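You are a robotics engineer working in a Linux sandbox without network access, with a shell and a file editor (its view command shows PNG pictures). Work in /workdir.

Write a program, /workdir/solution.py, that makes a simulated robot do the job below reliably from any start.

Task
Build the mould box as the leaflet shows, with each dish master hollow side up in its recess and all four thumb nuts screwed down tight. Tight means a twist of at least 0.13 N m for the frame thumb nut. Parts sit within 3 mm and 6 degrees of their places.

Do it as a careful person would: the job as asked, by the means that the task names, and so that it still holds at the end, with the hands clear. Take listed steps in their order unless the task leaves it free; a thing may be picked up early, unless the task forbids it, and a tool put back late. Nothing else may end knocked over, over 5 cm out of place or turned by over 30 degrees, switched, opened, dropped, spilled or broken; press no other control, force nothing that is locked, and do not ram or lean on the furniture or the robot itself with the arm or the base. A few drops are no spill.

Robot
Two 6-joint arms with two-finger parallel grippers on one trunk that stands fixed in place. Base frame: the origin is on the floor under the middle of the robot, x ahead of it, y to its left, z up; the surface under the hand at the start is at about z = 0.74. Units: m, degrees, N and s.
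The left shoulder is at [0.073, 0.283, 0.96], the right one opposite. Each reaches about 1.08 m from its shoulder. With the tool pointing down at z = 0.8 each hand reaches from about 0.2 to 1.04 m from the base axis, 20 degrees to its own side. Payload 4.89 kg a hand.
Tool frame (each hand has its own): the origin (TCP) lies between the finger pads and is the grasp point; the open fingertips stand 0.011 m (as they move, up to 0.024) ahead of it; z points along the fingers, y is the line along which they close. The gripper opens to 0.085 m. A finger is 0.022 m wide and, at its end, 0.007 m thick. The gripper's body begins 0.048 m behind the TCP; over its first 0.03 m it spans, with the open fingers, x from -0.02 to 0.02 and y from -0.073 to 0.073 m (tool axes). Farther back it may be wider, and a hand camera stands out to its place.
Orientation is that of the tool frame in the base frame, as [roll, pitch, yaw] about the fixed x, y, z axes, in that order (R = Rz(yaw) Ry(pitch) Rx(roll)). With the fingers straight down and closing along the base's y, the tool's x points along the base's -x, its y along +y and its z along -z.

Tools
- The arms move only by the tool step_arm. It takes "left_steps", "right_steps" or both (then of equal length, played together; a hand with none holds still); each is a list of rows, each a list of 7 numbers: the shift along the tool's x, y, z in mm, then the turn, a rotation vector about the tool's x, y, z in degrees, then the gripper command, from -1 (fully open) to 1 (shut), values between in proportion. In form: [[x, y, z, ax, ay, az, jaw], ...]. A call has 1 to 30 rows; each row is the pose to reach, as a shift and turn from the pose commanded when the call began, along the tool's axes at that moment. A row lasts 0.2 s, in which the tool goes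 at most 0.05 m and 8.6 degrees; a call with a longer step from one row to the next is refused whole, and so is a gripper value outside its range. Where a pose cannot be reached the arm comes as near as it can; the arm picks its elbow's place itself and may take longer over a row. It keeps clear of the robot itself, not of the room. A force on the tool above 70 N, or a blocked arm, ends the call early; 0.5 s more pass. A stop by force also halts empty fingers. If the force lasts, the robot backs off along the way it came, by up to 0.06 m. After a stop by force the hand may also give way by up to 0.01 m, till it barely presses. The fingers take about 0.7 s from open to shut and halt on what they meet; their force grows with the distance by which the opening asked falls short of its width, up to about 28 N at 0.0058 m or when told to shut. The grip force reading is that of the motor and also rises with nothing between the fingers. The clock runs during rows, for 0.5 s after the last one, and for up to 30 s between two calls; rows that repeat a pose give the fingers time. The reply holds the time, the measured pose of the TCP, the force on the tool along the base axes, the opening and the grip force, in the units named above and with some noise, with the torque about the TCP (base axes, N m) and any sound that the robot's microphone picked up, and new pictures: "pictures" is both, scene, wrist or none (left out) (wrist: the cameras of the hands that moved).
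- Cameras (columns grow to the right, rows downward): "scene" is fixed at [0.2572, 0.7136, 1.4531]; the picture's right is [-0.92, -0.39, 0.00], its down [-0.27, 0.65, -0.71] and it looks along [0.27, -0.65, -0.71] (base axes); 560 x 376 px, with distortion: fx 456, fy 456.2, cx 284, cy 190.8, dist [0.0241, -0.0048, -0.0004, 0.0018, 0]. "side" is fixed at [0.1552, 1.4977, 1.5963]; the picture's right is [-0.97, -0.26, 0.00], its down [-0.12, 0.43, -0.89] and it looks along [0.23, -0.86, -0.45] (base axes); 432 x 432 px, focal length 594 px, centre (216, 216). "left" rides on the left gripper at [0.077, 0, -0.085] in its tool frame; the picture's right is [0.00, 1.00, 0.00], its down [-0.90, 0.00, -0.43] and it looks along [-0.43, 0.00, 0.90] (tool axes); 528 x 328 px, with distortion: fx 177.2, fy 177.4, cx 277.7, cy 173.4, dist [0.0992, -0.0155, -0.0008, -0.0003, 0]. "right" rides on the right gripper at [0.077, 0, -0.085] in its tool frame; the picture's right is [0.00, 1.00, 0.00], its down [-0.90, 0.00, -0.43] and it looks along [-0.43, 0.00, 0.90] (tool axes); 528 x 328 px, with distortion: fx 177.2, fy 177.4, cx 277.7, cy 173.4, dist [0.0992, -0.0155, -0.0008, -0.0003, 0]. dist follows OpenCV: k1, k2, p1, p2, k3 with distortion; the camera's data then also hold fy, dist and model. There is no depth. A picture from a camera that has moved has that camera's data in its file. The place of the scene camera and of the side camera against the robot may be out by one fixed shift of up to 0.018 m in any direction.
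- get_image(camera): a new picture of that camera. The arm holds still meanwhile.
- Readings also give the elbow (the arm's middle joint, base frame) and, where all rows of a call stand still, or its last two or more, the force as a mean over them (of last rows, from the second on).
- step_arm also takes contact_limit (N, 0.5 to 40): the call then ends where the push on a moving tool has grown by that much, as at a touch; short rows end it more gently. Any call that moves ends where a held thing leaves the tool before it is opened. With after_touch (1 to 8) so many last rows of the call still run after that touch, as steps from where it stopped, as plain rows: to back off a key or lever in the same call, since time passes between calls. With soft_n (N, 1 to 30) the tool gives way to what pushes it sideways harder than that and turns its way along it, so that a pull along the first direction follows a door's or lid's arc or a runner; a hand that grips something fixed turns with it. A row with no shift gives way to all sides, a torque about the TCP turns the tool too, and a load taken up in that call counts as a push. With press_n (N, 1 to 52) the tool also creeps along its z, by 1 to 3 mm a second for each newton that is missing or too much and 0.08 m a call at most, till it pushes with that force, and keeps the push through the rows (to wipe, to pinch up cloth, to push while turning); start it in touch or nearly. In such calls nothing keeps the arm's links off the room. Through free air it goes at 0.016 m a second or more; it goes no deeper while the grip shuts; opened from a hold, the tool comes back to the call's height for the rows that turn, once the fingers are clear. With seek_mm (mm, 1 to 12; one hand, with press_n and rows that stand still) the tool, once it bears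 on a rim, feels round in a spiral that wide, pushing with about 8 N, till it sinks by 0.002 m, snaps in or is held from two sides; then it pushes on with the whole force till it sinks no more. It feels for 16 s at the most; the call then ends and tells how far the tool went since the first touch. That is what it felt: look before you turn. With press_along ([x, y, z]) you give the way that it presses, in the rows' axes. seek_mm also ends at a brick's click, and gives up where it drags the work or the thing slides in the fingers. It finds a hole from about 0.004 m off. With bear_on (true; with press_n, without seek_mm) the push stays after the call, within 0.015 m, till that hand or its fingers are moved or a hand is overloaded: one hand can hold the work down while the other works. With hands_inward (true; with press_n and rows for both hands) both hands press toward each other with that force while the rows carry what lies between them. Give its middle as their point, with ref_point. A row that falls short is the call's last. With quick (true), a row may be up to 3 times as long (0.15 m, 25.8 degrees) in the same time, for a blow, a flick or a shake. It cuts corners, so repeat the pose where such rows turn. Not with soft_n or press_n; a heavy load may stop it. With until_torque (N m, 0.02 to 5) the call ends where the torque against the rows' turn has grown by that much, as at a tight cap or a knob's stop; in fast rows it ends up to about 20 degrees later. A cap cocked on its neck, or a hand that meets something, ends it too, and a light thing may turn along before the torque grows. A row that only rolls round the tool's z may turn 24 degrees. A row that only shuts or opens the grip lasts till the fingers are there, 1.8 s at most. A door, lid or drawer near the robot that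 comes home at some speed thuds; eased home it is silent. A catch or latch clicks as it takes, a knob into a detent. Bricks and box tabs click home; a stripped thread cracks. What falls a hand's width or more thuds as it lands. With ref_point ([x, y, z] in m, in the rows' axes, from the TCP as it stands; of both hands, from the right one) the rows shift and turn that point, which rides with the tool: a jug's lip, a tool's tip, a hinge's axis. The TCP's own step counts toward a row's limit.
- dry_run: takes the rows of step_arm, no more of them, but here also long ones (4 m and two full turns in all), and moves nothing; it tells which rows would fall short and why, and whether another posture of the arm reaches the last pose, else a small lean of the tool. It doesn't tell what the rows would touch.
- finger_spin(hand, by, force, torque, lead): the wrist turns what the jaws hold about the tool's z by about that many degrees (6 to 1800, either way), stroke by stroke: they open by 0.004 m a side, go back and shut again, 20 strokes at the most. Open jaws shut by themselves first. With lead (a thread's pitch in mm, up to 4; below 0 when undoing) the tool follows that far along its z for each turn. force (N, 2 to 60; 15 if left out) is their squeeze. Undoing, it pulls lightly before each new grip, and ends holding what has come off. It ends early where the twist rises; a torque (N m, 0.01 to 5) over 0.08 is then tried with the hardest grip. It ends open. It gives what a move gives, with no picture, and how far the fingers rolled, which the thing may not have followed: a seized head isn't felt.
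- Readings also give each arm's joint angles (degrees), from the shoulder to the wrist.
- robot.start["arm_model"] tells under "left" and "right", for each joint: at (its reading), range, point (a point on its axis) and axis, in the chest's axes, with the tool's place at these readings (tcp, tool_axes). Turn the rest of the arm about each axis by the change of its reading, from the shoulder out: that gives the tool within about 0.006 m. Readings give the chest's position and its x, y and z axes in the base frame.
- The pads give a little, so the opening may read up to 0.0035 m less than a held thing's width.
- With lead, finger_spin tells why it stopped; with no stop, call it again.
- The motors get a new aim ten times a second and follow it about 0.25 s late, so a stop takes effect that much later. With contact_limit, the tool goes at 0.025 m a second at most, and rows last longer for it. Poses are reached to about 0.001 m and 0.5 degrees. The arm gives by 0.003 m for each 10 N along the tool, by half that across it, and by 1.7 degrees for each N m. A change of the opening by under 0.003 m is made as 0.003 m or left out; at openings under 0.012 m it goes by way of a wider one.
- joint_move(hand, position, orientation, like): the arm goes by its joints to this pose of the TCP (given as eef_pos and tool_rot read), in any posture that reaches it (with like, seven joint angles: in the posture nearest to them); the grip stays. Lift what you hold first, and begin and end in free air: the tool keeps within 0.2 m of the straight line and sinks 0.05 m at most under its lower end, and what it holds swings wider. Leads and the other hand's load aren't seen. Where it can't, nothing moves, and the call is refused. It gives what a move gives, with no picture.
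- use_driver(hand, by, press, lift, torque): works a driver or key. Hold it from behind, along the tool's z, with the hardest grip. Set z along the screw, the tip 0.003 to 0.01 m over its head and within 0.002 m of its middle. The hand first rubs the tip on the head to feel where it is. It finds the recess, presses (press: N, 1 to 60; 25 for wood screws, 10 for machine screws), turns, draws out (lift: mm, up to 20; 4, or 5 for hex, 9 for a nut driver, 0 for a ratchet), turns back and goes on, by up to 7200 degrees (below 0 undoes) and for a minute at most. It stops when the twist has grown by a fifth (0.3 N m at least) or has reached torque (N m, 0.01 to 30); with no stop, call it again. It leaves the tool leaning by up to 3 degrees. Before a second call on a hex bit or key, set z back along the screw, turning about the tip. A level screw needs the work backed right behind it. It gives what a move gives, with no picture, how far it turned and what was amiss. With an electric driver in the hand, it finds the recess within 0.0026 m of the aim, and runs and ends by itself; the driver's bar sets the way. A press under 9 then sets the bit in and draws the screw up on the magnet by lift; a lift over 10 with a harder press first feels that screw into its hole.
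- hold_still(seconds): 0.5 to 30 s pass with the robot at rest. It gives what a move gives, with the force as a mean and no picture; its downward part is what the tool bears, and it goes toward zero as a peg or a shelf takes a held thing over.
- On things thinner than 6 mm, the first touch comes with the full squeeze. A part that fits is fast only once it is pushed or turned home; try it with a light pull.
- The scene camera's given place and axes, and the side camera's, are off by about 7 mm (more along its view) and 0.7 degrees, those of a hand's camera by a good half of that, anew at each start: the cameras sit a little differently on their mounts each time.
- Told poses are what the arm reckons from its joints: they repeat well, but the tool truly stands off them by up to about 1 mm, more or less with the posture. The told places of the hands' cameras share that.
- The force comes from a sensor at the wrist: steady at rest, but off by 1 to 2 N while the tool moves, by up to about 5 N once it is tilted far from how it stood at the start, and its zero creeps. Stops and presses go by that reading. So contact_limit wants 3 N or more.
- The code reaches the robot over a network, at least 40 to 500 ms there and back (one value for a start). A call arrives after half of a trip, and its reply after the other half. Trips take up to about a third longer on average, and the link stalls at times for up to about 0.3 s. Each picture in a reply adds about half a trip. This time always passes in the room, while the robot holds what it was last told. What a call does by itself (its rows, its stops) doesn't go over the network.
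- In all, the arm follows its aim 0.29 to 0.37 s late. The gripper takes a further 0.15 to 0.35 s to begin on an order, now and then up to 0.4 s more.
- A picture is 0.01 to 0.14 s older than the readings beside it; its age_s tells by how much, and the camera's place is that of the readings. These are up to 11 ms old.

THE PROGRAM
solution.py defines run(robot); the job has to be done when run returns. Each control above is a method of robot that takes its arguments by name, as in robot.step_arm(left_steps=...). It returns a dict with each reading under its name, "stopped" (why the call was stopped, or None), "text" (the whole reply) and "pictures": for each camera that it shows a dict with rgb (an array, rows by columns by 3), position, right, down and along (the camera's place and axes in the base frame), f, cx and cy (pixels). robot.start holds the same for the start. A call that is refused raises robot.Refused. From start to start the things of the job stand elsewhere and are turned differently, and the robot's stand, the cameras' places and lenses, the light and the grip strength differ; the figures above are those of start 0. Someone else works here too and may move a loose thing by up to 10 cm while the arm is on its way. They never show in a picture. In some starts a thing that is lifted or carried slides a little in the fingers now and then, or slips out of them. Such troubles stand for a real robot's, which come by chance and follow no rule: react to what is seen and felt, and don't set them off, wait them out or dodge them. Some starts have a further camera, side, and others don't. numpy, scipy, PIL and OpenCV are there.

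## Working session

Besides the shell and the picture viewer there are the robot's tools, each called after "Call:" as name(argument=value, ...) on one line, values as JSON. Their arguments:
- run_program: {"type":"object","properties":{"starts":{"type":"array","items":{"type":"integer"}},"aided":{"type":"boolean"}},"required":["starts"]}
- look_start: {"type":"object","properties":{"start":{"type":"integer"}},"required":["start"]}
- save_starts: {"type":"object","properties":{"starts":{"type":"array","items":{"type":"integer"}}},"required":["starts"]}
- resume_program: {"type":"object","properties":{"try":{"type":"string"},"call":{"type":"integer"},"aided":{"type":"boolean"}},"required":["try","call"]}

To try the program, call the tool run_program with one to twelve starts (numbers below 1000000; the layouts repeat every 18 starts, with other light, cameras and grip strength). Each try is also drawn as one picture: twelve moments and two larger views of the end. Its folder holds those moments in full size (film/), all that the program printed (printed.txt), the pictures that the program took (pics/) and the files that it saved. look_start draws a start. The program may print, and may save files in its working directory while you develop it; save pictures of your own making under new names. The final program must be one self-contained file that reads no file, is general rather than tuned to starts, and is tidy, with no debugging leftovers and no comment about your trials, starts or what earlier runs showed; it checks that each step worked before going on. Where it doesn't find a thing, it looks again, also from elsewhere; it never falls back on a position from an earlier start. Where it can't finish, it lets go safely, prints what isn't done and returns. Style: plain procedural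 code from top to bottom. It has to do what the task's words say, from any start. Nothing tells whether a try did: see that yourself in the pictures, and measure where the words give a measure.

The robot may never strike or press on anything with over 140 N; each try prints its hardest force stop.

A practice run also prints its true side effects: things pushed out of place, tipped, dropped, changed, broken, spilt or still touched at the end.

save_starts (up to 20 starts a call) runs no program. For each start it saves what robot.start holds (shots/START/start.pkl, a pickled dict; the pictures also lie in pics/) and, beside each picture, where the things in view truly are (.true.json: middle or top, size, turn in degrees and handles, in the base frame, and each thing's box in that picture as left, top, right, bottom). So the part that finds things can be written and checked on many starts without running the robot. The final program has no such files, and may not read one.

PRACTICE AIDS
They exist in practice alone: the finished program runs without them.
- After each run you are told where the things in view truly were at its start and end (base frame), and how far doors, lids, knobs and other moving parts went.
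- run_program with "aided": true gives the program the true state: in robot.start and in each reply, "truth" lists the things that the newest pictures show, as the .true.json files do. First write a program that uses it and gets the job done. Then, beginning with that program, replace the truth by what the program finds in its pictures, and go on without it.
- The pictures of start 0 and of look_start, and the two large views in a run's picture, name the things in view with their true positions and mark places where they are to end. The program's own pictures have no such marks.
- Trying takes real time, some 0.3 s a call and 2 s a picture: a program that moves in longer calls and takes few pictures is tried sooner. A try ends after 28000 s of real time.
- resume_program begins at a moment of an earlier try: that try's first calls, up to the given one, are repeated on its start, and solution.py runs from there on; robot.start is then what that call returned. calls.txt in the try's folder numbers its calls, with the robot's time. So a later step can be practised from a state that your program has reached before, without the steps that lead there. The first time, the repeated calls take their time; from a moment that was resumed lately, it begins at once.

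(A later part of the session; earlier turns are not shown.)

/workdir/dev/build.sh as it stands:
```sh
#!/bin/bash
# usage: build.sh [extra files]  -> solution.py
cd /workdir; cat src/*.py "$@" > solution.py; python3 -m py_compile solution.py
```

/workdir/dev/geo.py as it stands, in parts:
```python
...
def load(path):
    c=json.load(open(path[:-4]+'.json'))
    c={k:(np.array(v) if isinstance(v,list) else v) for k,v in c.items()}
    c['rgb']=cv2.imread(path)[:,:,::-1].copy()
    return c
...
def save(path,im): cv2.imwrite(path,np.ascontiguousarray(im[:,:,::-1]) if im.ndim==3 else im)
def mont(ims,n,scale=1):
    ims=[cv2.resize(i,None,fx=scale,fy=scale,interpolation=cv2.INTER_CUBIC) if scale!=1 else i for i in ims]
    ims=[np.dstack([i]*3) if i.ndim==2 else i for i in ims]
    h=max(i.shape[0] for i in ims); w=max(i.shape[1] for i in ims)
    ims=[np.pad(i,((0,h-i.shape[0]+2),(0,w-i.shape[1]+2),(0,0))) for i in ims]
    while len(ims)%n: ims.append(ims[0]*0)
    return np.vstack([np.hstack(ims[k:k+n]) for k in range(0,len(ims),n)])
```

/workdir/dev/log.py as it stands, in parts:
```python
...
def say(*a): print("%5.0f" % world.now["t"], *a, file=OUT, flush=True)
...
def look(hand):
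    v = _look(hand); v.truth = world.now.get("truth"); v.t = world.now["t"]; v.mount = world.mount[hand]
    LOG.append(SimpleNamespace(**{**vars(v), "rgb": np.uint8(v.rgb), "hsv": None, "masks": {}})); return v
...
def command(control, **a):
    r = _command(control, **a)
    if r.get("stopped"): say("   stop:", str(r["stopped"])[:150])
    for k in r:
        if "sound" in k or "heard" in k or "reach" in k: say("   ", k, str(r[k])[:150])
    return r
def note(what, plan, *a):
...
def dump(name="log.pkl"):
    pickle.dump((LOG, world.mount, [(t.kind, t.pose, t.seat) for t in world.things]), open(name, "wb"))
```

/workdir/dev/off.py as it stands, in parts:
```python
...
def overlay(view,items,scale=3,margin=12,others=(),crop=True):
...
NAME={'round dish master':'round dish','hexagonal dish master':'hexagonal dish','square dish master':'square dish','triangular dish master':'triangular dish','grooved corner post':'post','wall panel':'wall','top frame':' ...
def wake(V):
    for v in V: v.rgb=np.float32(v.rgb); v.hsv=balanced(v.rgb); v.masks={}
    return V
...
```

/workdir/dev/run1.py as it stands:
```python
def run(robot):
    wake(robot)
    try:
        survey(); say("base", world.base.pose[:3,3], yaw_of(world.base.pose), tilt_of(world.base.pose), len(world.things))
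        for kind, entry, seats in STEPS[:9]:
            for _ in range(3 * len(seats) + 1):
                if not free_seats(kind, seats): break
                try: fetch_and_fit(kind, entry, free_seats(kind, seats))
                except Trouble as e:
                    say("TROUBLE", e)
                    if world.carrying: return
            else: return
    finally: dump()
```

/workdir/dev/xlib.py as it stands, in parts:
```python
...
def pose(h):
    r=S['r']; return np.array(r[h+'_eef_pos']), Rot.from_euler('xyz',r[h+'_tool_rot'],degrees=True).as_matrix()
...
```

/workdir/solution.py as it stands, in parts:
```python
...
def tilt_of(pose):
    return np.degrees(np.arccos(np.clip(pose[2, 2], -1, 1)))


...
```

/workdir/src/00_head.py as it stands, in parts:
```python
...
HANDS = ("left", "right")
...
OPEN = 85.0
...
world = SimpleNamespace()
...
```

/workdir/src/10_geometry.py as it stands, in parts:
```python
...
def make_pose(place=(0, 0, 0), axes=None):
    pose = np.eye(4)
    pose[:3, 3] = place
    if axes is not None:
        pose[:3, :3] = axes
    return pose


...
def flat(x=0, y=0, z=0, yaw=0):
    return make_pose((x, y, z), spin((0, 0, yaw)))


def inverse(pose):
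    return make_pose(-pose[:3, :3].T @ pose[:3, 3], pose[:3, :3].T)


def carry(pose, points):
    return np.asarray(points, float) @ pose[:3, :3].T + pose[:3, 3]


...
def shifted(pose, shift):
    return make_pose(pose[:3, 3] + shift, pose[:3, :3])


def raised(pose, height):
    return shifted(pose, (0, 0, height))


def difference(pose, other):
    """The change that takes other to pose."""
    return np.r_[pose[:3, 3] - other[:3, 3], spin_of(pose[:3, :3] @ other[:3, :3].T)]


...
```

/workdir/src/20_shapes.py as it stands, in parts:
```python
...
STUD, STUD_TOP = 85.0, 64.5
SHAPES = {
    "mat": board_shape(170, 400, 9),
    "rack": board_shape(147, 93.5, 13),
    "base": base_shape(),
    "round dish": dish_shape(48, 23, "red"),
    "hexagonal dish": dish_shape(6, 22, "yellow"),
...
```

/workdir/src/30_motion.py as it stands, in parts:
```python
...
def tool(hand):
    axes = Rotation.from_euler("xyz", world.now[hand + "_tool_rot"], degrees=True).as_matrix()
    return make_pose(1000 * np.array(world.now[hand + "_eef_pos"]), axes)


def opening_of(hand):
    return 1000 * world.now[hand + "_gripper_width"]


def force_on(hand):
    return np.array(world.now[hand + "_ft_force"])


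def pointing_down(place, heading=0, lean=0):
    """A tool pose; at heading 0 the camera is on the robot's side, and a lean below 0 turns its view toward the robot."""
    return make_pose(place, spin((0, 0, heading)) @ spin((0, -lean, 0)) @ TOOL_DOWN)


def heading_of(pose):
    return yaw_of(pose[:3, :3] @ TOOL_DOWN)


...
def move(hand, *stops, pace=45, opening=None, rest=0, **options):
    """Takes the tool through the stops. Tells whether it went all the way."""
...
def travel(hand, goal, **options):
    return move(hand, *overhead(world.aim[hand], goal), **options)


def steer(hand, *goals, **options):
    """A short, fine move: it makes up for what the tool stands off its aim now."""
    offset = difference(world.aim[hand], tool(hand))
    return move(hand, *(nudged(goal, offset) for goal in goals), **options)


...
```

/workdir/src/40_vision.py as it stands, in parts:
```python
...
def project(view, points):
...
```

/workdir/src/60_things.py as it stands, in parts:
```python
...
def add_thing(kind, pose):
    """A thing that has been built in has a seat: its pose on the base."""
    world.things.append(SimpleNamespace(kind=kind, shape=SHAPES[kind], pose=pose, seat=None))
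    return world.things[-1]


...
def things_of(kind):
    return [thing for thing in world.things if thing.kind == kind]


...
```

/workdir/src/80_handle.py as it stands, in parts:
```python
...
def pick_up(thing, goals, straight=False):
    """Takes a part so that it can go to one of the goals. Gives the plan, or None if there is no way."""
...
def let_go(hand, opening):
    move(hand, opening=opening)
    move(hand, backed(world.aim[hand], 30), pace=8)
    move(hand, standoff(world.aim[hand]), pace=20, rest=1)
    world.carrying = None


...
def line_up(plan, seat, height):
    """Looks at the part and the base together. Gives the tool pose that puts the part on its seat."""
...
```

```bash
cd /workdir; cat runs/009_start4/notes.txt | cut -c1-170
```

```text
   78 base [617.2  16.2 770.5] -91.63453985604734 0.07089331211380652 22
  115 plan round dish left cost 5 open 62 width 46.7 heading 8 lean 0 -> heading -2 [658.3  55.1 776.5]
  119   look 26 held [-1.   0.2  0.7  0.1 -0.6  0. ] 0.83 base [-0.1 -0.1  0.5 -0.   0.  -0.1] 0.67
  121   look 27 held [-1.   0.2  0.8  0.2 -0.8  0. ] 0.84 base [-0.1  0.1  0.3 -0.  -0.  -0.2] 0.64
  124    stop: stopped in row 5 (left hand): the force on the tool changed by as much as was asked; the commanded pose now lies on the row's line, as far along as th
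  124   insert [0. 0.] 3.00 [ 0.   0.  -0.5]
  126    stop: stopped in row 5 (left hand): the force on the tool changed by as much as was asked; the commanded pose now lies on the row's line, as far along as th
  126   insert [ 0.8 -0. ] 1.00 [-0.7  0.1 -0.5]
  133   placed [ 0.1  0.1  0.3  0.  -0.   0. ] 0.85 [-0.4  0.2 -0.4]
  151 plan hexagonal dish left cost 8 open 60 width 44.0 heading -56 lean 0 -> heading -2 [656.  -24.9 776.6]
  155   look 31 held [-0.8  0.2  0.6  0.1 -0.9 -0.1] 0.80 base [-0.1  0.3  1.  -0.   0.  -0.1] 0.72
  157   look 32 held [-0.8  0.2  0.7  0.1 -1.  -0.1] 0.81 base [-0.2  0.5  1.1 -0.   0.1 -0.1] 0.67
  160    stop: stopped in row 5 (left hand): the force on the tool changed by as much as was asked; the commanded pose now lies on the row's line, as far along as th
  160   insert [0. 0.] -0.05 [ 0.2 -0.2  0.4]
  166   placed [ 0.1 -0.5  0.2  0.1 -0.   0.1] 0.84 [-0.3  0.4 -0.1]
  185 plan square dish left cost 6 open 56 width 40.0 heading 18 lean 0 -> heading -2 [578.3  57.3 776.5]
  189   look 36 held [-0.6  0.6  0.1  0.1 -1.   0.1] 0.74 base [ 0.2  0.1  0.9  0.  -0.  -0. ] 0.69
  190   look 37 held [-0.8  0.9  0.5  0.1 -1.   0.2] 0.73 base [-0.1 -0.2  1.1  0.  -0.1  0. ] 0.67
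  194    stop: stopped in row 5 (left hand): the force on the tool changed by as much as was asked; the commanded pose now lies on the row's line, as far along as th
  194   insert [0. 0.] 0.16 [-0.4  0.   0.2]
  200   placed [ 0.2 -0.2  0.3  0.1 -0.  -0.4] 0.79 [-0.2 -0.1 -0.3]
  218 plan triangular dish left cost 8 open 58 width 42.0 heading 48 lean 0 -> heading -2 [573.9 -29.1 776.6]
  221   look 41 held [-0.8 -0.3  0.2  0.1 -2.  -0. ] 0.77 base [ 0.1 -0.   0.7 -0.  -0.  -0. ] 0.70
  223   look 42 held [-0.8 -0.3  0.4  0.2 -2.1 -0. ] 0.79 base [ 0.1  0.2  0.8 -0.  -0.1 -0.1] 0.68
  226    stop: stopped in row 5 (left hand): the force on the tool changed by as much as was asked; the commanded pose now lies on the row's line, as far along as th
  226   insert [0. 0.] 0.81 [-0.1 -0.2  1.1]
  232   placed [-0.1  0.  -0.2  0.1 -0.1 -0.6] 0.82 [-0.2 -0.4 -0.2]
  252 plan orange divider right cost 15 open 22 width 6.0 heading 89 lean 0 -> heading 88 [617.2  16.2 787.5]
  255   look 46 held [-0.3 -0.1 -0.1 -0.   0.  -0.2] 0.86 base [-0.   0.   0.3  0.1  0.   0. ] 0.75
  257   look 47 held [-0.2 -0.2 -0.2 -0.1  0.2 -0.2] 0.87 base [ 0.2 -0.2  0.5  0.1  0.   0. ] 0.72
  260    stop: stopped in row 4 (right hand): the force on the tool changed by as much as was asked; the commanded pose now lies on the row's line, as far along as t
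  260   insert [0. 0.] 0.26 [0.5 0.6 1.3]
  266   placed [0.  0.2 0.  0.  0.  0.3] 0.91 [ 0.4 -0.1 -1. ]
  287 plan teal divider right cost 11 open 22 width 6.0 heading 88 lean 0 -> heading -2 [617.2  16.2 787.5]
  292   look 51 held [ 0.  -0.8  0.1 -0.3  0.1  0.2] 0.89 base [ 0.3 -0.5 -0.3  0.  -0.   0. ] 0.78
  294   look 52 held [ 0.  -0.8  0.1 -0.3  0.2  0.2] 0.89 base [-0.  -0.1  0.2  0.  -0.  -0. ] 0.78
  299    stop: stopped in row 16 (right hand): the force on the tool changed by as much as was asked; the commanded pose now lies on the row's line, as far along as 
  299   insert [0. 0.] 0.10 [-0.2  0.8  1.1]
  305   placed [0.2 0.3 0.  0.  0.  0.1] 0.92 [ 0.6  0.1 -0.1]
  324 plan post right cost 3 open 42 width 26.0 heading -38 lean 0 -> heading -2 [699.7 -71.2 793.7]
  327   look 56 held [-0.7  0.4  0.5  0.1 -0.4  0.1] 0.64 base [-0.1 -0.1  0.3 -0.   0.1 -0. ] 0.78
  329   look 57 held [-0.8  0.5  0.8  0.2 -0.3  0.2] 0.64 base [ 0.1 -0.1  0.4 -0.   0.1 -0. ] 0.77
  332    stop: stopped in row 4 (right hand): the force on the tool changed by as much as was asked; the commanded pose now lies on the row's line, as far along as t
  332   insert [0. 0.] 64.81 [ 1.8  1.3 -0.8]
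  336    stop: stopped in row 8 (right hand): the force on the tool changed by as much as was asked; the commanded pose now lies on the row's line, as far along as t
  336   insert [ 0.8 -0. ] 53.41 [ 1.4  0.6 -0.1]
  338    stop: stopped in row 4 (right hand): the force on the tool changed by as much as was asked; the commanded pose now lies on the row's line, as far along as t
  338   insert [0.  0.8] 65.61 [1.1 0.1 0. ]
  341    stop: stopped in row 4 (right hand): the force on the tool changed by as much as was asked; the commanded pose now lies on the row's line, as far along as t
  341   insert [-0.8  0. ] 66.41 [0.9 0.3 0.6]
  344    stop: stopped in row 5 (right hand): the force on the tool changed by as much as was asked; the commanded pose now lies on the row's line, as far along as t
  344   insert [-0.  -0.8] 64.81 [ 0.9  0.  -1.2]
  351    stop: stopped in row 1 (right hand): the force on the tool changed by as much as was asked; the commanded pose now lies on the row's line, as far along as t
  351   insert [1.5 0.6] -1.19 [ 0.1 -0.2  1.2]
  358   placed [ 0.2 -0.3 -0.  -0.1 -0.  -0.3] 0.75 [ 0.2 -0.1 -0.4]
  375 plan post right cost 1 open 42 width 26.0 heading -14 lean 0 -> heading -2 [534.6 103.6 793.4]
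  378   look 61 held [-0.4 -0.3  0.3 -0.1 -0.6  0.2] 0.61 base [-0.4  0.1  0.3  0.   0.  -0.1] 0.77
  380   look 62 held [-0.6 -0.3  0.6 -0.3 -0.5  0.4] 0.59 base [-0.1 -0.5  0.4  0.   0.  -0.1] 0.77
  388    stop: stopped in row 1 (right hand): the force on the tool changed by as much as was asked; the commanded pose now lies on the row's line, as far along as t
  388   insert [0. 0.] -0.26 [0.6 0.5 1. ]
  394   placed [ 0.3 -0.4  0.  -0.  -0.   0. ] 0.77 [ 0.3 -0.2  0.1]
  412 plan post right cost 0 open 42 width 26.0 heading -1 lean 0 -> heading -2 [529.8 -66.3 793.6]
  414   look 66 held [-0.1 -0.3  0.5 -0.1 -0.5  0. ] 0.62 base [ 0.4 -0.1  0.4  0.   0.  -0.2] 0.79
  416   look 67 held [-0.3 -0.1  0.9 -0.2 -0.4  0.3] 0.60 base [ 0.2 -0.1  0.6  0.   0.  -0.1] 0.78
  424    stop: stopped in row 24 (right hand): the force on the tool changed by as much as was asked; the commanded pose now lies on the row's line, as far along as 
  424   insert [0. 0.] 0.32 [ 1.1 -0.3 -0.6]
  430   placed [ 0.6 -0.2  0.  -0.1  0.2 -1.1] 0.73 [-0.1  0.5 -0.2]
  450 plan post left cost 14 open 42 width 26.4 heading 24 lean 0 -> heading -2 [704.6  98.8 793.5]
  454   look 71 held [-1.5  0.2  0.3  0.4 -0.6 -0. ] 0.63 base [-0.2  0.   0.8  0.   0.   0.1] 0.77
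  456   look 72 held [-1.5  0.2  0.4  0.6 -0.6 -0. ] 0.59 base [-0.4  0.1  0.7  0.   0.1  0.1] 0.76
  459    stop: stopped in row 5 (left hand): the force on the tool changed by as much as was asked; the commanded pose now lies on the row's line, as far along as th
  459   insert [0. 0.] 63.00 [ 0.  -0.1 -0.4]
  461    stop: stopped in row 4 (left hand): the force on the tool changed by as much as was asked; the commanded pose now lies on the row's line, as far along as th
  461   insert [ 0.8 -0. ] 66.10 [ 1.3 -0.2  0.2]
  464    stop: stopped in row 4 (left hand): the force on the tool changed by as much as was asked; the commanded pose now lies on the row's line, as far along as th
  464   insert [0.  0.8] 66.10 [ 0.3 -1.2  0.6]
  466    stop: stopped in row 3 (left hand): the force on the tool changed by as much as was asked; the commanded pose now lies on the row's line, as far along as th
  466   insert [-0.8  0. ] 67.90 [ 0.1 -0.4 -0.1]
  468    stop: stopped in row 4 (left hand): the force on the tool changed by as much as was asked; the commanded pose now lies on the row's line, as far along as th
  468   insert [-0.  -0.8] 66.30 [0.1 0.1 0. ]
  471    stop: stopped in row 7 (left hand): the force on the tool changed by as much as was asked; the commanded pose now lies on the row's line, as far along as th
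  471   insert [1.5 0.6] 57.20 [ 0.6 -0.9 -0.5]
  474    stop: stopped in row 4 (left hand): the force on the tool changed by as much as was asked; the commanded pose now lies on the row's line, as far along as th
  474   insert [0.6 1.5] 66.20 [-0.2 -0.9 -0.2]
  476    stop: stopped in row 3 (left hand): the force on the tool changed by as much as was asked; the commanded pose now lies on the row's line, as far along as th
  476   insert [-0.6  1.5] 68.00 [-0.4 -0.3  0.7]
  479    stop: stopped in row 3 (left hand): the force on the tool changed by as much as was asked; the commanded pose now lies on the row's line, as far along as th
  479   insert [-1.5  0.6] 67.90 [-0.4 -0.4  0.5]
  481    stop: stopped in row 3 (left hand): the force on the tool changed by as much as was asked; the commanded pose now lies on the row's line, as far along as th
  481   insert [-1.5 -0.6] 68.10 [-0.4 -0.5  1. ]
  484    stop: stopped in row 4 (left hand): the force on the tool changed by as much as was asked; the commanded pose now lies on the row's line, as far along as th
  484   insert [-0.6 -1.5] 65.40 [-0.1 -0.6 -0.4]
  486    stop: stopped in row 4 (left hand): the force on the tool changed by as much as was asked; the commanded pose now lies on the row's line, as far along as th
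  486   insert [ 0.6 -1.5] 66.70 [0.1 0.  0. ]
  493    stop: stopped in row 24 (left hand): the force on the tool changed by as much as was asked; the commanded pose now lies on the row's line, as far along as t
  493   insert [ 1.5 -0.6] -0.30 [-0.4  0.3  0.3]
  499   placed [ 0.5 -0.3 -0.1  0.1  0.   0.4] 0.71 [-0.2 -0.6 -0.4]
  518 plan wall right cost 11 open 22 width 6.0 heading 88 lean 0 -> heading -2 [614.8 -68.7 795.6]
  522   look 76 held [-0.6  0.1 -0.   0.2  0.2 -0.1] 0.86 base [-0.2 -0.   0.5  0.   0.  -0. ] 0.78
  524   look 77 held [-0.5  0.   0.   0.4  0.4 -0.1] 0.84 base [ 0.2  0.   0.6  0.  -0.  -0. ] 0.76
  530    stop: stopped in row 19 (right hand): the force on the tool changed by as much as was asked; the commanded pose now lies on the row's line, as far along as 
  530   insert [0. 0.] -1.47 [0.4 0.6 0.4]
  537   placed [ 0.   0.3 -0.1 -0.  -0.   0.2] 0.87 [ 0.5  0.5 -0.7]
  553 plan wall right cost 11 open 22 width 6.0 heading 88 lean 0 -> heading -2 [619.6 101.2 795.5]
  557   look 81 held [-0.5  0.2 -0.   0.3  0.2 -0.1] 0.84 base [ 0.2 -0.7 -0.5  0.  -0.  -0. ] 0.77
  559   look 82 held [-0.4  0.2 -0.1  0.3  0.4 -0. ] 0.85 base [ 0.1 -0.6 -0.8  0.1  0.  -0.1] 0.75
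  565    stop: stopped in row 19 (right hand): the force on the tool changed by as much as was asked; the commanded pose now lies on the row's line, as far along as 
  565   insert [0. 0.] 0.95 [0.2 0.6 0.9]
  572   placed [-0.2  0.4 -0.   0.  -0.  -0.5] 0.86 [-0.5  0.1 -0.6]
  589 plan wall right cost 19 open 22 width 6.0 heading 88 lean 0 -> heading 88 [532.2  18.7 795.5]
  592   look 86 held [-0.  -0.3 -0.2 -0.1  0.7 -0.1] 0.87 base [ 0.2 -0.  -0.4 -0.   0.1 -0.1] 0.79
  594   look 87 held [-0.  -0.3 -0.3 -0.1  1.2 -0.1] 0.82 base [ 0.4 -0.3 -0.3 -0.   0.1 -0. ] 0.78
  600    stop: stopped in row 19 (right hand): the force on the tool changed by as much as was asked; the commanded pose now lies on the row's line, as far along as 
  600   insert [0. 0.] 0.94 [-0.3  0.3 -1. ]
  607   placed [-0.4 -0.4 -0.   0.  -0.   0.2] 0.83 [-0.4  0.3 -0.4]
  623 plan wall right cost 20 open 22 width 6.0 heading 88 lean 0 -> heading 88 [702.1  13.8 795.6]
  627   look 91 held [-0.  -0.4 -0.  -0.1  0.1  0. ] 0.81 base [ 0.4 -0.3  0.5 -0.  -0.  -0.1] 0.75
  629   look 92 held [ 0.2 -0.4 -0.1 -0.1  0.1  0. ] 0.83 base [ 0.2 -0.1  0.8 -0.  -0.  -0.1] 0.73
  635    stop: stopped in row 19 (right hand): the force on the tool changed by as much as was asked; the commanded pose now lies on the row's line, as far along as 
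  635   insert [0. 0.] -1.40 [-0.4  0.1  0.4]
  642   placed [-0.4  0.4 -0.  -0.  -0.  -0.5] 0.77 [ 0.  -0.2  0. ]
  661 plan frame left cost 1 open 40 width 24.0 heading -2 lean 0 -> heading -2 [617.2  16.3 824.5]
  664   look 96 held [-0.3  0.1 -0.7  0.4 -0.3  0.1] 0.76 base [-0.  -0.4  0.4  0.  -0.   0.1] 0.72
  666   look 97 held [-0.3  0.  -0.7  0.4 -0.3  0. ] 0.76 base [-0.7  0.1  1.7 -0.   0.   0.1] 0.71
  670    stop: stopped in row 7 (left hand): the force on the tool changed by as much as was asked; the commanded pose now lies on the row's line, as far along as th
  670   insert [0. 0.] -0.74 [-0.1  0.3  0.6]
  676   placed [ 0.4 -0.2 -0.3 -0.1  0.1  0.1] 0.79 [-0.3 -0.1 -0.1]
```

View /workdir/runs/009_start4/film.png

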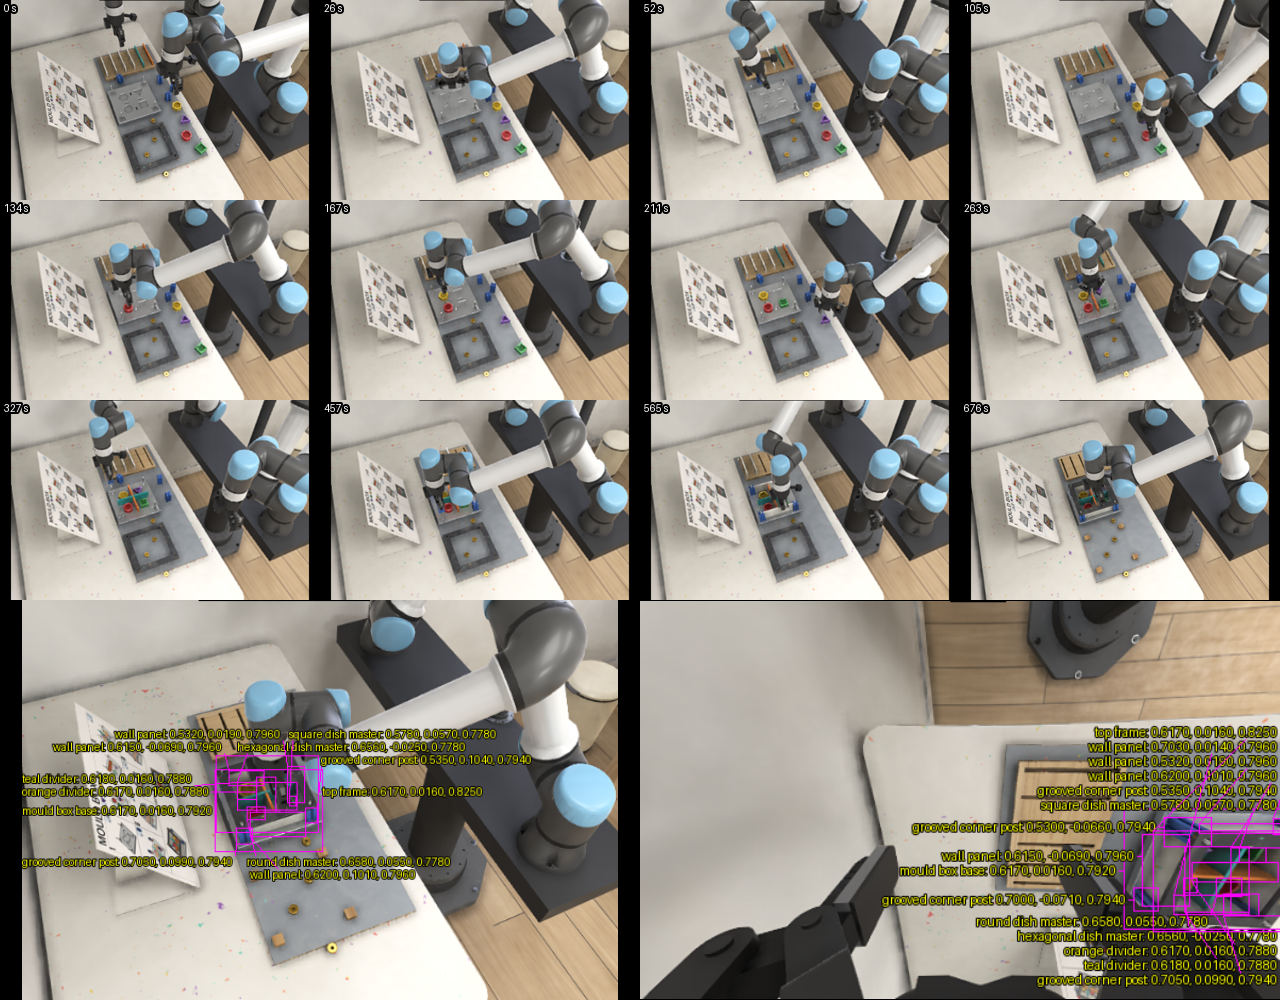

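```bash
cd /workdir && cat > dev/bias.py <<'E'
exec(open('dev/off.py').read())
V,world.mount,TH=pickle.load(open(sys.argv[1]+'/log.pkl','rb')); wake(V); world.doubt={h:2.0 for h in HANDS}
ims=[]
for i,v in enumerate(V):
    if not hasattr(v,'held'): continue
    P=v.tool@v.held; sh=SHAPES[v.kind]
    c=carry(P,(sh.corners.max(0)+sh.corners.min(0))/2)
    t=min([t for t in v.truth if NAME.get(t['name'])==v.kind],key=lambda t:np.linalg.norm(1000*np.array(t['centre'])-c))
    b=[t for t in v.truth if 'base' in t['name']][0]
    R=v.tool[:3,:3]
    print(i,v.hand[0],v.kind[:6].ljust(6),'part err',(c-1000*np.array(t['centre']))@R,'base err',(v.base[:3,3]-1000*np.array(b['centre'])+[0,0,21])@R,'rel',(c-1000*np.array(t['centre'])-(v.base[:3,3]-1000*np.array(b['centre'])+[0,0,21]))@R)
    if i in map(int,sys.argv[2:]):
        im=overlay(v,[(sh,P),(SHAPES['base'],v.base)],3,crop=False)
        u=(project(v,P[:3,3])*3).astype(int); ims.append(im[max(0,u[1]-250):u[1]+250,u[0]-250:u[0]+250])
if ims: save('tmp/a.png',mont(ims,3))
E
python3 dev/bias.py runs/009_start4 27 57 72
```

```text
26 l round  part err [-0.1 -0.   0.9] base err [-0.1  0.2 -0. ] rel [-0.  -0.2  0.9]
27 l round  part err [-0.2  0.1  1.2] base err [-0.1  0.3  0.2] rel [-0.1 -0.2  1. ]
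31 l hexago part err [-0.2 -0.2  0.3] base err [-0.   0.5 -0.5] rel [-0.1 -0.7  0.8]
32 l hexago part err [-0.5 -0.4  0.8] base err [ 0.   0.7 -0.7] rel [-0.5 -1.   1.5]
36 l square part err [-0.5 -0.1  0.4] base err [-0.3  0.3 -0.4] rel [-0.2 -0.4  0.7]
37 l square part err [-0.7 -0.2  1.1] base err [-0.1 -0.  -0.6] rel [-0.6 -0.1  1.7]
41 l triang part err [-0.4 -0.   0.2] base err [-0.3  0.2 -0.3] rel [-0.1 -0.2  0.4]
42 l triang part err [-0.8 -0.1  1.4] base err [-0.2  0.4 -0.3] rel [-0.6 -0.5  1.7]
46 r orange part err [ 0.3 -0.3  0.4] base err [-0.2 -0.2  0.2] rel [ 0.5 -0.1  0.2]
47 r orange part err [ 0.  -0.3 -0.6] base err [-0.1 -0.4 -0.1] rel [ 0.1  0.  -0.6]
51 r teal d part err [ 0.3 -0.8  0.5] base err [-0.5 -0.3  0.8] rel [ 0.8 -0.5 -0.2]
52 r teal d part err [-0.3 -0.8  0.2] base err [-0.1  0.1  0.2] rel [-0.1 -0.9 -0.1]
56 r post   part err [-1.4 -0.2  0.8] base err [-0.1  0.1  0.1] rel [-1.3 -0.3  0.7]
57 r post   part err [-0.9  0.2  1.1] base err [-0.3  0.1  0. ] rel [-0.7  0.   1.1]
61 r post   part err [0.1 0.6 0.3] base err [0.2 0.3 0.2] rel [-0.1  0.3  0.1]
62 r post   part err [-0.3  0.1  0.4] base err [-0.1 -0.3  0. ] rel [-0.2  0.4  0.3]
66 r post   part err [-0.3 -0.7  0.2] base err [-0.6  0.1  0.1] rel [ 0.3 -0.8  0.2]
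67 r post   part err [-0.6  0.3  0.7] base err [-0.3  0.1 -0.2] rel [-0.2  0.2  0.8]
71 l post   part err [-0.9  0.5  0.8] base err [ 0.   0.3 -0.4] rel [-0.9  0.3  1.2]
72 l post   part err [-0.5  0.3  0.9] base err [ 0.2  0.3 -0.2] rel [-0.7 -0.   1.2]
76 r wall   part err [-0.   0.4  1.5] base err [-0.   0.2 -0. ] rel [0.  0.3 1.6]
77 r wall   part err [-0.1 -0.5  1.6] base err [-0.4  0.2 -0.1] rel [ 0.3 -0.7  1.7]
81 r wall   part err [-0.  -0.3  1. ] base err [-0.4 -0.4  1. ] rel [0.4 0.2 0. ]
82 r wall   part err [ 0.  -0.2  1. ] base err [-0.3 -0.4  1.3] rel [ 0.4  0.2 -0.3]
86 r wall   part err [0.7 0.2 1.3] base err [-0.2 -0.4  0.8] rel [0.9 0.6 0.4]
87 r wall   part err [ 0.5 -0.6  1.2] base err [ 0.  -0.6  0.8] rel [0.4 0.  0.5]
91 r wall   part err [-0.3 -0.4  1.4] base err [ 0.  -0.6 -0. ] rel [-0.3  0.2  1.4]
92 r wall   part err [-0.1 -0.   1. ] base err [-0.1 -0.4 -0.4] rel [-0.   0.3  1.3]
96 l frame  part err [-0.2 -0.2 -0.3] base err [-0.2 -0.2  0. ] rel [-0.  -0.  -0.3]
97 l frame  part err [-0.2  0.1 -0.7] base err [ 0.5  0.3 -1.2] rel [-0.7 -0.2  0.6]
```

View /workdir/tmp/a.png

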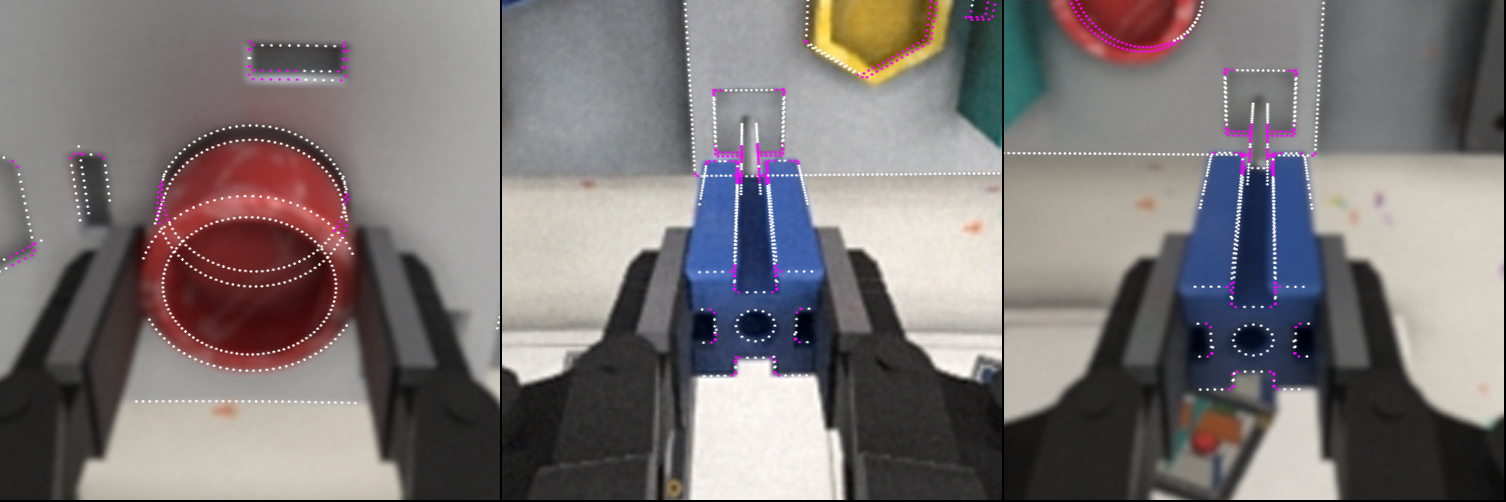

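```bash
cd /workdir && tail -3 runs/009_start4/calls.txt | cut -c1-200; cat > dev/mkstate.py <<'E'
import sys,pickle,base64
L,M,TH=pickle.load(open(sys.argv[1]+'/log.pkl','rb'))
s=base64.b64encode(pickle.dumps(({h:m.tolist() for h,m in M.items()},[(k,p.tolist(),None if s is None else s.tolist()) for k,p,s in TH]))).decode()
open('/workdir/tmp/state.py','w').write(f'''
def restore(robot):
    import base64
    world.robot, world.now = robot, dict(robot.start)
    M,TH=pickle.loads(base64.b64decode("{s}"))
    world.aim={{h:tool(h) for h in HANDS}}; world.opening={{h:min(OPEN,opening_of(h)) for h in HANDS}}; world.doubt=dict.fromkeys(HANDS,2.0)
    world.mount={{h:np.array(m) for h,m in M.items()}}; world.things,world.parked,world.carrying=[],set(),None
    for k,p,s in TH:
        t=add_thing(k,np.array(p)); t.seat=None if s is None else np.array(s)
        if k in("base","mat","rack"): setattr(world,k,t)
def brief(r): return " | ".join(l for l in r["text"].split("\\n") if not any(w in l[:22] for w in ("truth","elbow","joint","chest","eef","tool_rot","right_" if "left" in HAND else "left_")))[:900]
''')
E
python3 dev/mkstate.py runs/009_start4; cat > tmp/x.py <<'E'
HAND="left"
def run(robot):
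    restore(robot)
    try:
      for n,seat in enumerate([flat(STUD*x,STUD*y,64) for x,y in ((-1,-1),(-1,1))]):
        thing=[t for t in things_of("nut") if t.seat is None][0]
        plan=pick_up(thing,[(world.base.pose@seat,0)],True); note("plan",plan); hand=plan.hand
        goal=pointing_down((0,0,0),90); goal=shifted(goal,(world.base.pose@seat)[:3,3]-(goal@plan.held)[:3,3])
        seat2=inverse(world.base.pose)@goal@plan.held
        travel(hand,raised(goal,25),rest=1); goal=line_up(plan,seat2,0)
        steer(hand,raised(goal,10),pace=8,rest=1); goal=line_up(plan,seat2,0)
        steer(hand,raised(goal,-2),pace=2,contact_limit=3); say("touch",tool(hand)[2,3]-goal[2,3],force_on(hand))
        if n==0:
          for k in range(4):
            aim=world.aim[hand]
            r=command("step_arm",**{hand+"_steps":[[0,0,0,0,0,8*(i+1),1] for i in range(6)]},press_n=3); world.aim[hand]=tool(hand)
            say("roll",difference(tool(hand),goal),force_on(hand),world.now[hand+"_torque"])
          say(brief(r))
          move(hand,raised(world.aim[hand],1.5),pace=1,rest=2); say("pull",difference(tool(hand),goal),force_on(hand))
          move(hand,raised(world.aim[hand],-1.5),pace=1,rest=2)
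          move(hand,opening=30); move(hand,make_pose(world.aim[hand][:3,3],pointing_down((0,0,0),0)[:3,:3]))
        for k in range(4):
            r=command("finger_spin",hand=hand,by=1800,force=15,torque=0.2,lead=1.0); world.aim[hand]=tool(hand); world.opening[hand]=opening_of(hand)
            say("spin",difference(tool(hand),goal),heading_of(tool(hand)),brief(r)); look(hand)
            if "rise" in r["text"] or "tight" in r["text"]: break
        let_go(hand,36); look(hand)
        t=add_thing("nut",world.base.pose@seat); t.seat=seat
    finally: dump()
E
dev/build.sh dev/log.py tmp/state.py tmp/x.py
```

```text
438 674.3 s step_arm
439 676.1 s step_arm
440 676.2 s get_image
```

Call:
resume_program(try="009_start4", call=440, aided=true)

```text
start 4: the program crashed; ended at 907 s after 55 calls; force stops 0; side effects: none; picture: runs/010_start4/film.png
truly, at the start (base frame, m): mould box base middle [0.617, 0.016, 0.792], turned -92.0 degrees; round dish master middle [0.458, 0.301, 0.761], turned -92.0 degrees; hexagonal dish master middle [0.425, 0.129, 0.761], turned -26.0 degrees; square dish master middle [0.427, 0.386, 0.761], turned -162.0 degrees; triangular dish master middle [0.423, 0.211, 0.761], turned 78.0 degrees; orange divider middle [0.427, -0.264, 0.773], turned -92.0 degrees; teal divider middle [0.479, -0.265, 0.773], turned -92.0 degrees; grooved corner post middle [0.447, 0.066, 0.776], turned -92.0 degrees; grooved corner post middle [0.636, -0.146, 0.776], turned -67.0 degrees; grooved corner post middle [0.397, 0.021, 0.776], turned -129.0 degrees; grooved corner post middle [0.439, -0.059, 0.776], turned -14.0 degrees; wall panel middle [0.531, -0.266, 0.775], turned -92.0 degrees; wall panel middle [0.583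, -0.268, 0.775], turned -92.0 degrees; wall panel middle [0.635, -0.269, 0.775], turned -92.0 degrees; wall panel middle [0.687, -0.271, 0.775], turned -92.0 degrees; top frame middle [0.633, 0.286, 0.765], turned -92.0 degrees
truly, at the end (base frame, m): mould box base middle [0.617, 0.016, 0.792], turned -92.0 degrees; round dish master middle [0.658, 0.055, 0.778], turned -100.0 degrees; hexagonal dish master middle [0.656, -0.025, 0.778], turned 28.0 degrees; square dish master middle [0.578, 0.057, 0.778], turned 179.0 degrees; triangular dish master middle [0.568, -0.032, 0.778], turned 28.0 degrees; orange divider middle [0.617, 0.016, 0.788], turned -91.0 degrees; teal divider middle [0.618, 0.016, 0.788], turned 179.0 degrees; grooved corner post middle [0.53, -0.066, 0.794], turned -90.0 degrees; grooved corner post middle [0.705, 0.099, 0.794], turned -91.0 degrees; grooved corner post middle [0.7, -0.071, 0.794], turned -92.0 degrees; grooved corner post middle [0.535, 0.104, 0.794], turned -1.0 degrees; wall panel middle [0.615, -0.069, 0.796], turned 178.0 degrees; wall panel middle [0.62, 0.101, 0.796], turned 178.0 degrees; wall panel middle [0.532, 0.019, 0.796], turned -91.0 degrees; wall panel middle [0.703, 0.013, 0.796], turned -92.0 degrees; top frame middle [0.617, 0.016, 0.825], turned -91.0 degrees
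Traceback (most recent call last):
  File "solution.py", line 1267, in run
    plan=pick_up(thing,[(world.base.pose@seat,0)],True); note("plan",plan); hand=plan.hand
  File "solution.py", line 1072, in pick_up
    raise Trouble(f"the {thing.kind} lies otherwise than it seemed")
<run_path>.Trouble: the nut lies otherwise than it seemed
```

```bash
cd /workdir && cat runs/010_start4/notes.txt | cut -c1-900; wc -l solution.py; cat > tmp/a.py <<'E'
exec(open('dev/off.py').read())
V,world.mount,TH=pickle.load(open('runs/010_start4/log.pkl','rb')); print(len(V))
for k,p,s in TH:
    if k=='nut': print(p[:3,3],tilt_of(p))
save('tmp/a.png',mont([v.rgb[60:300,130:420] for v in V],4,1.3))
E
python3 tmp/a.py
```

```text
  717 plan nut left cost 15 open 38 width 21.6 heading 85 lean 1 -> heading -2 [534.6 103.7 834.4]
  719   look 4 held [-0.8 -0.1 -0.1  0.  -0.6  0. ] 0.59 base [ 0.1 -0.3  1.3 -0.1 -0.   0.1] 0.73
  721   look 5 held [-1.  -0.2 -0.1  0.1 -1.1  0. ] 0.59 base [ 0.  -0.1  1.2 -0.  -0.   0.1] 0.72
  723    stop: stopped in row 4 (left hand): the force on the tool changed by as much as was asked; the commanded pose now lies on the row's line, as far along as th
  723 touch 5.465275903714769 [-0.3 -0.4  0.7]
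  725 roll [ -0.6   0.3   5.3   0.   -0.6 -47.6] [ 0.1 -0.4 -0.3] [0.14, 0.13, 0.04]
  727 roll [ -0.7   0.3   5.1   0.2  -1.6 -95.8] [-3.5  1.7  3.3] [0.13, 0.12, 0.04]
  729 roll [  -0.5    0.4    5.    -0.2   -2.8 -143.9] [-3.7  2.1  2.6] [0.0, 0.04, 0.04]
  731 roll [ -0.5   0.4   4.6   0.3   3.6 168.1] [-0.8 -0.3  2.4] [0.15, 0.12, 0.04]
  731 t: 731.1 | left_ft_force: [-0.8, -0.3, 2.4] | left_torque: [0.15, 0.12, 0.04] | left_gripper_width: 0.0216 | left_gripper_force: 38.6
  733 pull [ -0.5   0.4   4.6   0.1   3.7 168.2] [-0.1 -0.6 -3.3]
  806 spin [-0.2  0.1  1.3  0.8  0.9 99.9] -170.0 t: 805.9 | left_ft_force: [-0.4, -0.1, 0.0] | left_mean force: [-0.37, 0.06, -0.15] | left_torque: [0.04, -0.02, 0.0] | left_gripper_width: 0.0335 | left_gripper_force: 0.0 | fingers rolled: 1070.0 | strokes: 7
  865    stop: the twist at the wrist rose to the torque asked for
  865 spin [ -0.5   0.3  -0.1  -0.4   0.9 165.5] -104.4020944227487 t: 865.2 | left_ft_force: [-0.4, -0.1, -0.2] | left_mean force: [-0.41, -0.08, -0.3] | left_torque: [0.03, -0.03, 0.0] | left_gripper_width: 0.0324 | left_gripper_force: 0.0 | fingers rolled: 663.0 | strokes: 6 | stopped: the twist at the wrist rose to the torque asked for
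  878    stop: the twist at the wrist rose to the torque asked for
  878 spin [ -0.5   0.3  -0.1  -0.4   0.7 162.1] -107.8024435012704 t: 878.0 | left_ft_force: [-0.5, -0.1, -0.7] | left_mean force: [-0.43, -0.19, -0.53] | left_torque: [0.05, -0.05, 0.02] | left_gripper_width: 0.0324 | left_gripper_force: 0.0 | fingers rolled: 0.0 | strokes: 2 | stopped: the twist at the wrist rose to the torque asked for
  891    stop: the twist at the wrist rose to the torque asked for
  891 spin [ -0.5   0.3  -0.1  -0.3   0.7 159.4] -110.50183262269648 t: 890.8 | left_ft_force: [-0.2, -0.4, -0.5] | left_mean force: [-0.27, -0.41, -0.22] | left_torque: [0.1, -0.01, 0.02] | left_gripper_width: 0.0324 | left_gripper_force: 0.0 | fingers rolled: 0.0 | strokes: 2 | stopped: the twist at the wrist rose to the torque asked for
1288 solution.py
13
[619.1 426.8 746.1] 0.1297117884154106
[601.9 256.5 755.2] 0.011317172489238516
[663.1 314.8 755.1] 0.008442895159465376
[534.6 103.7 834.4] 0.07089331211380652
```

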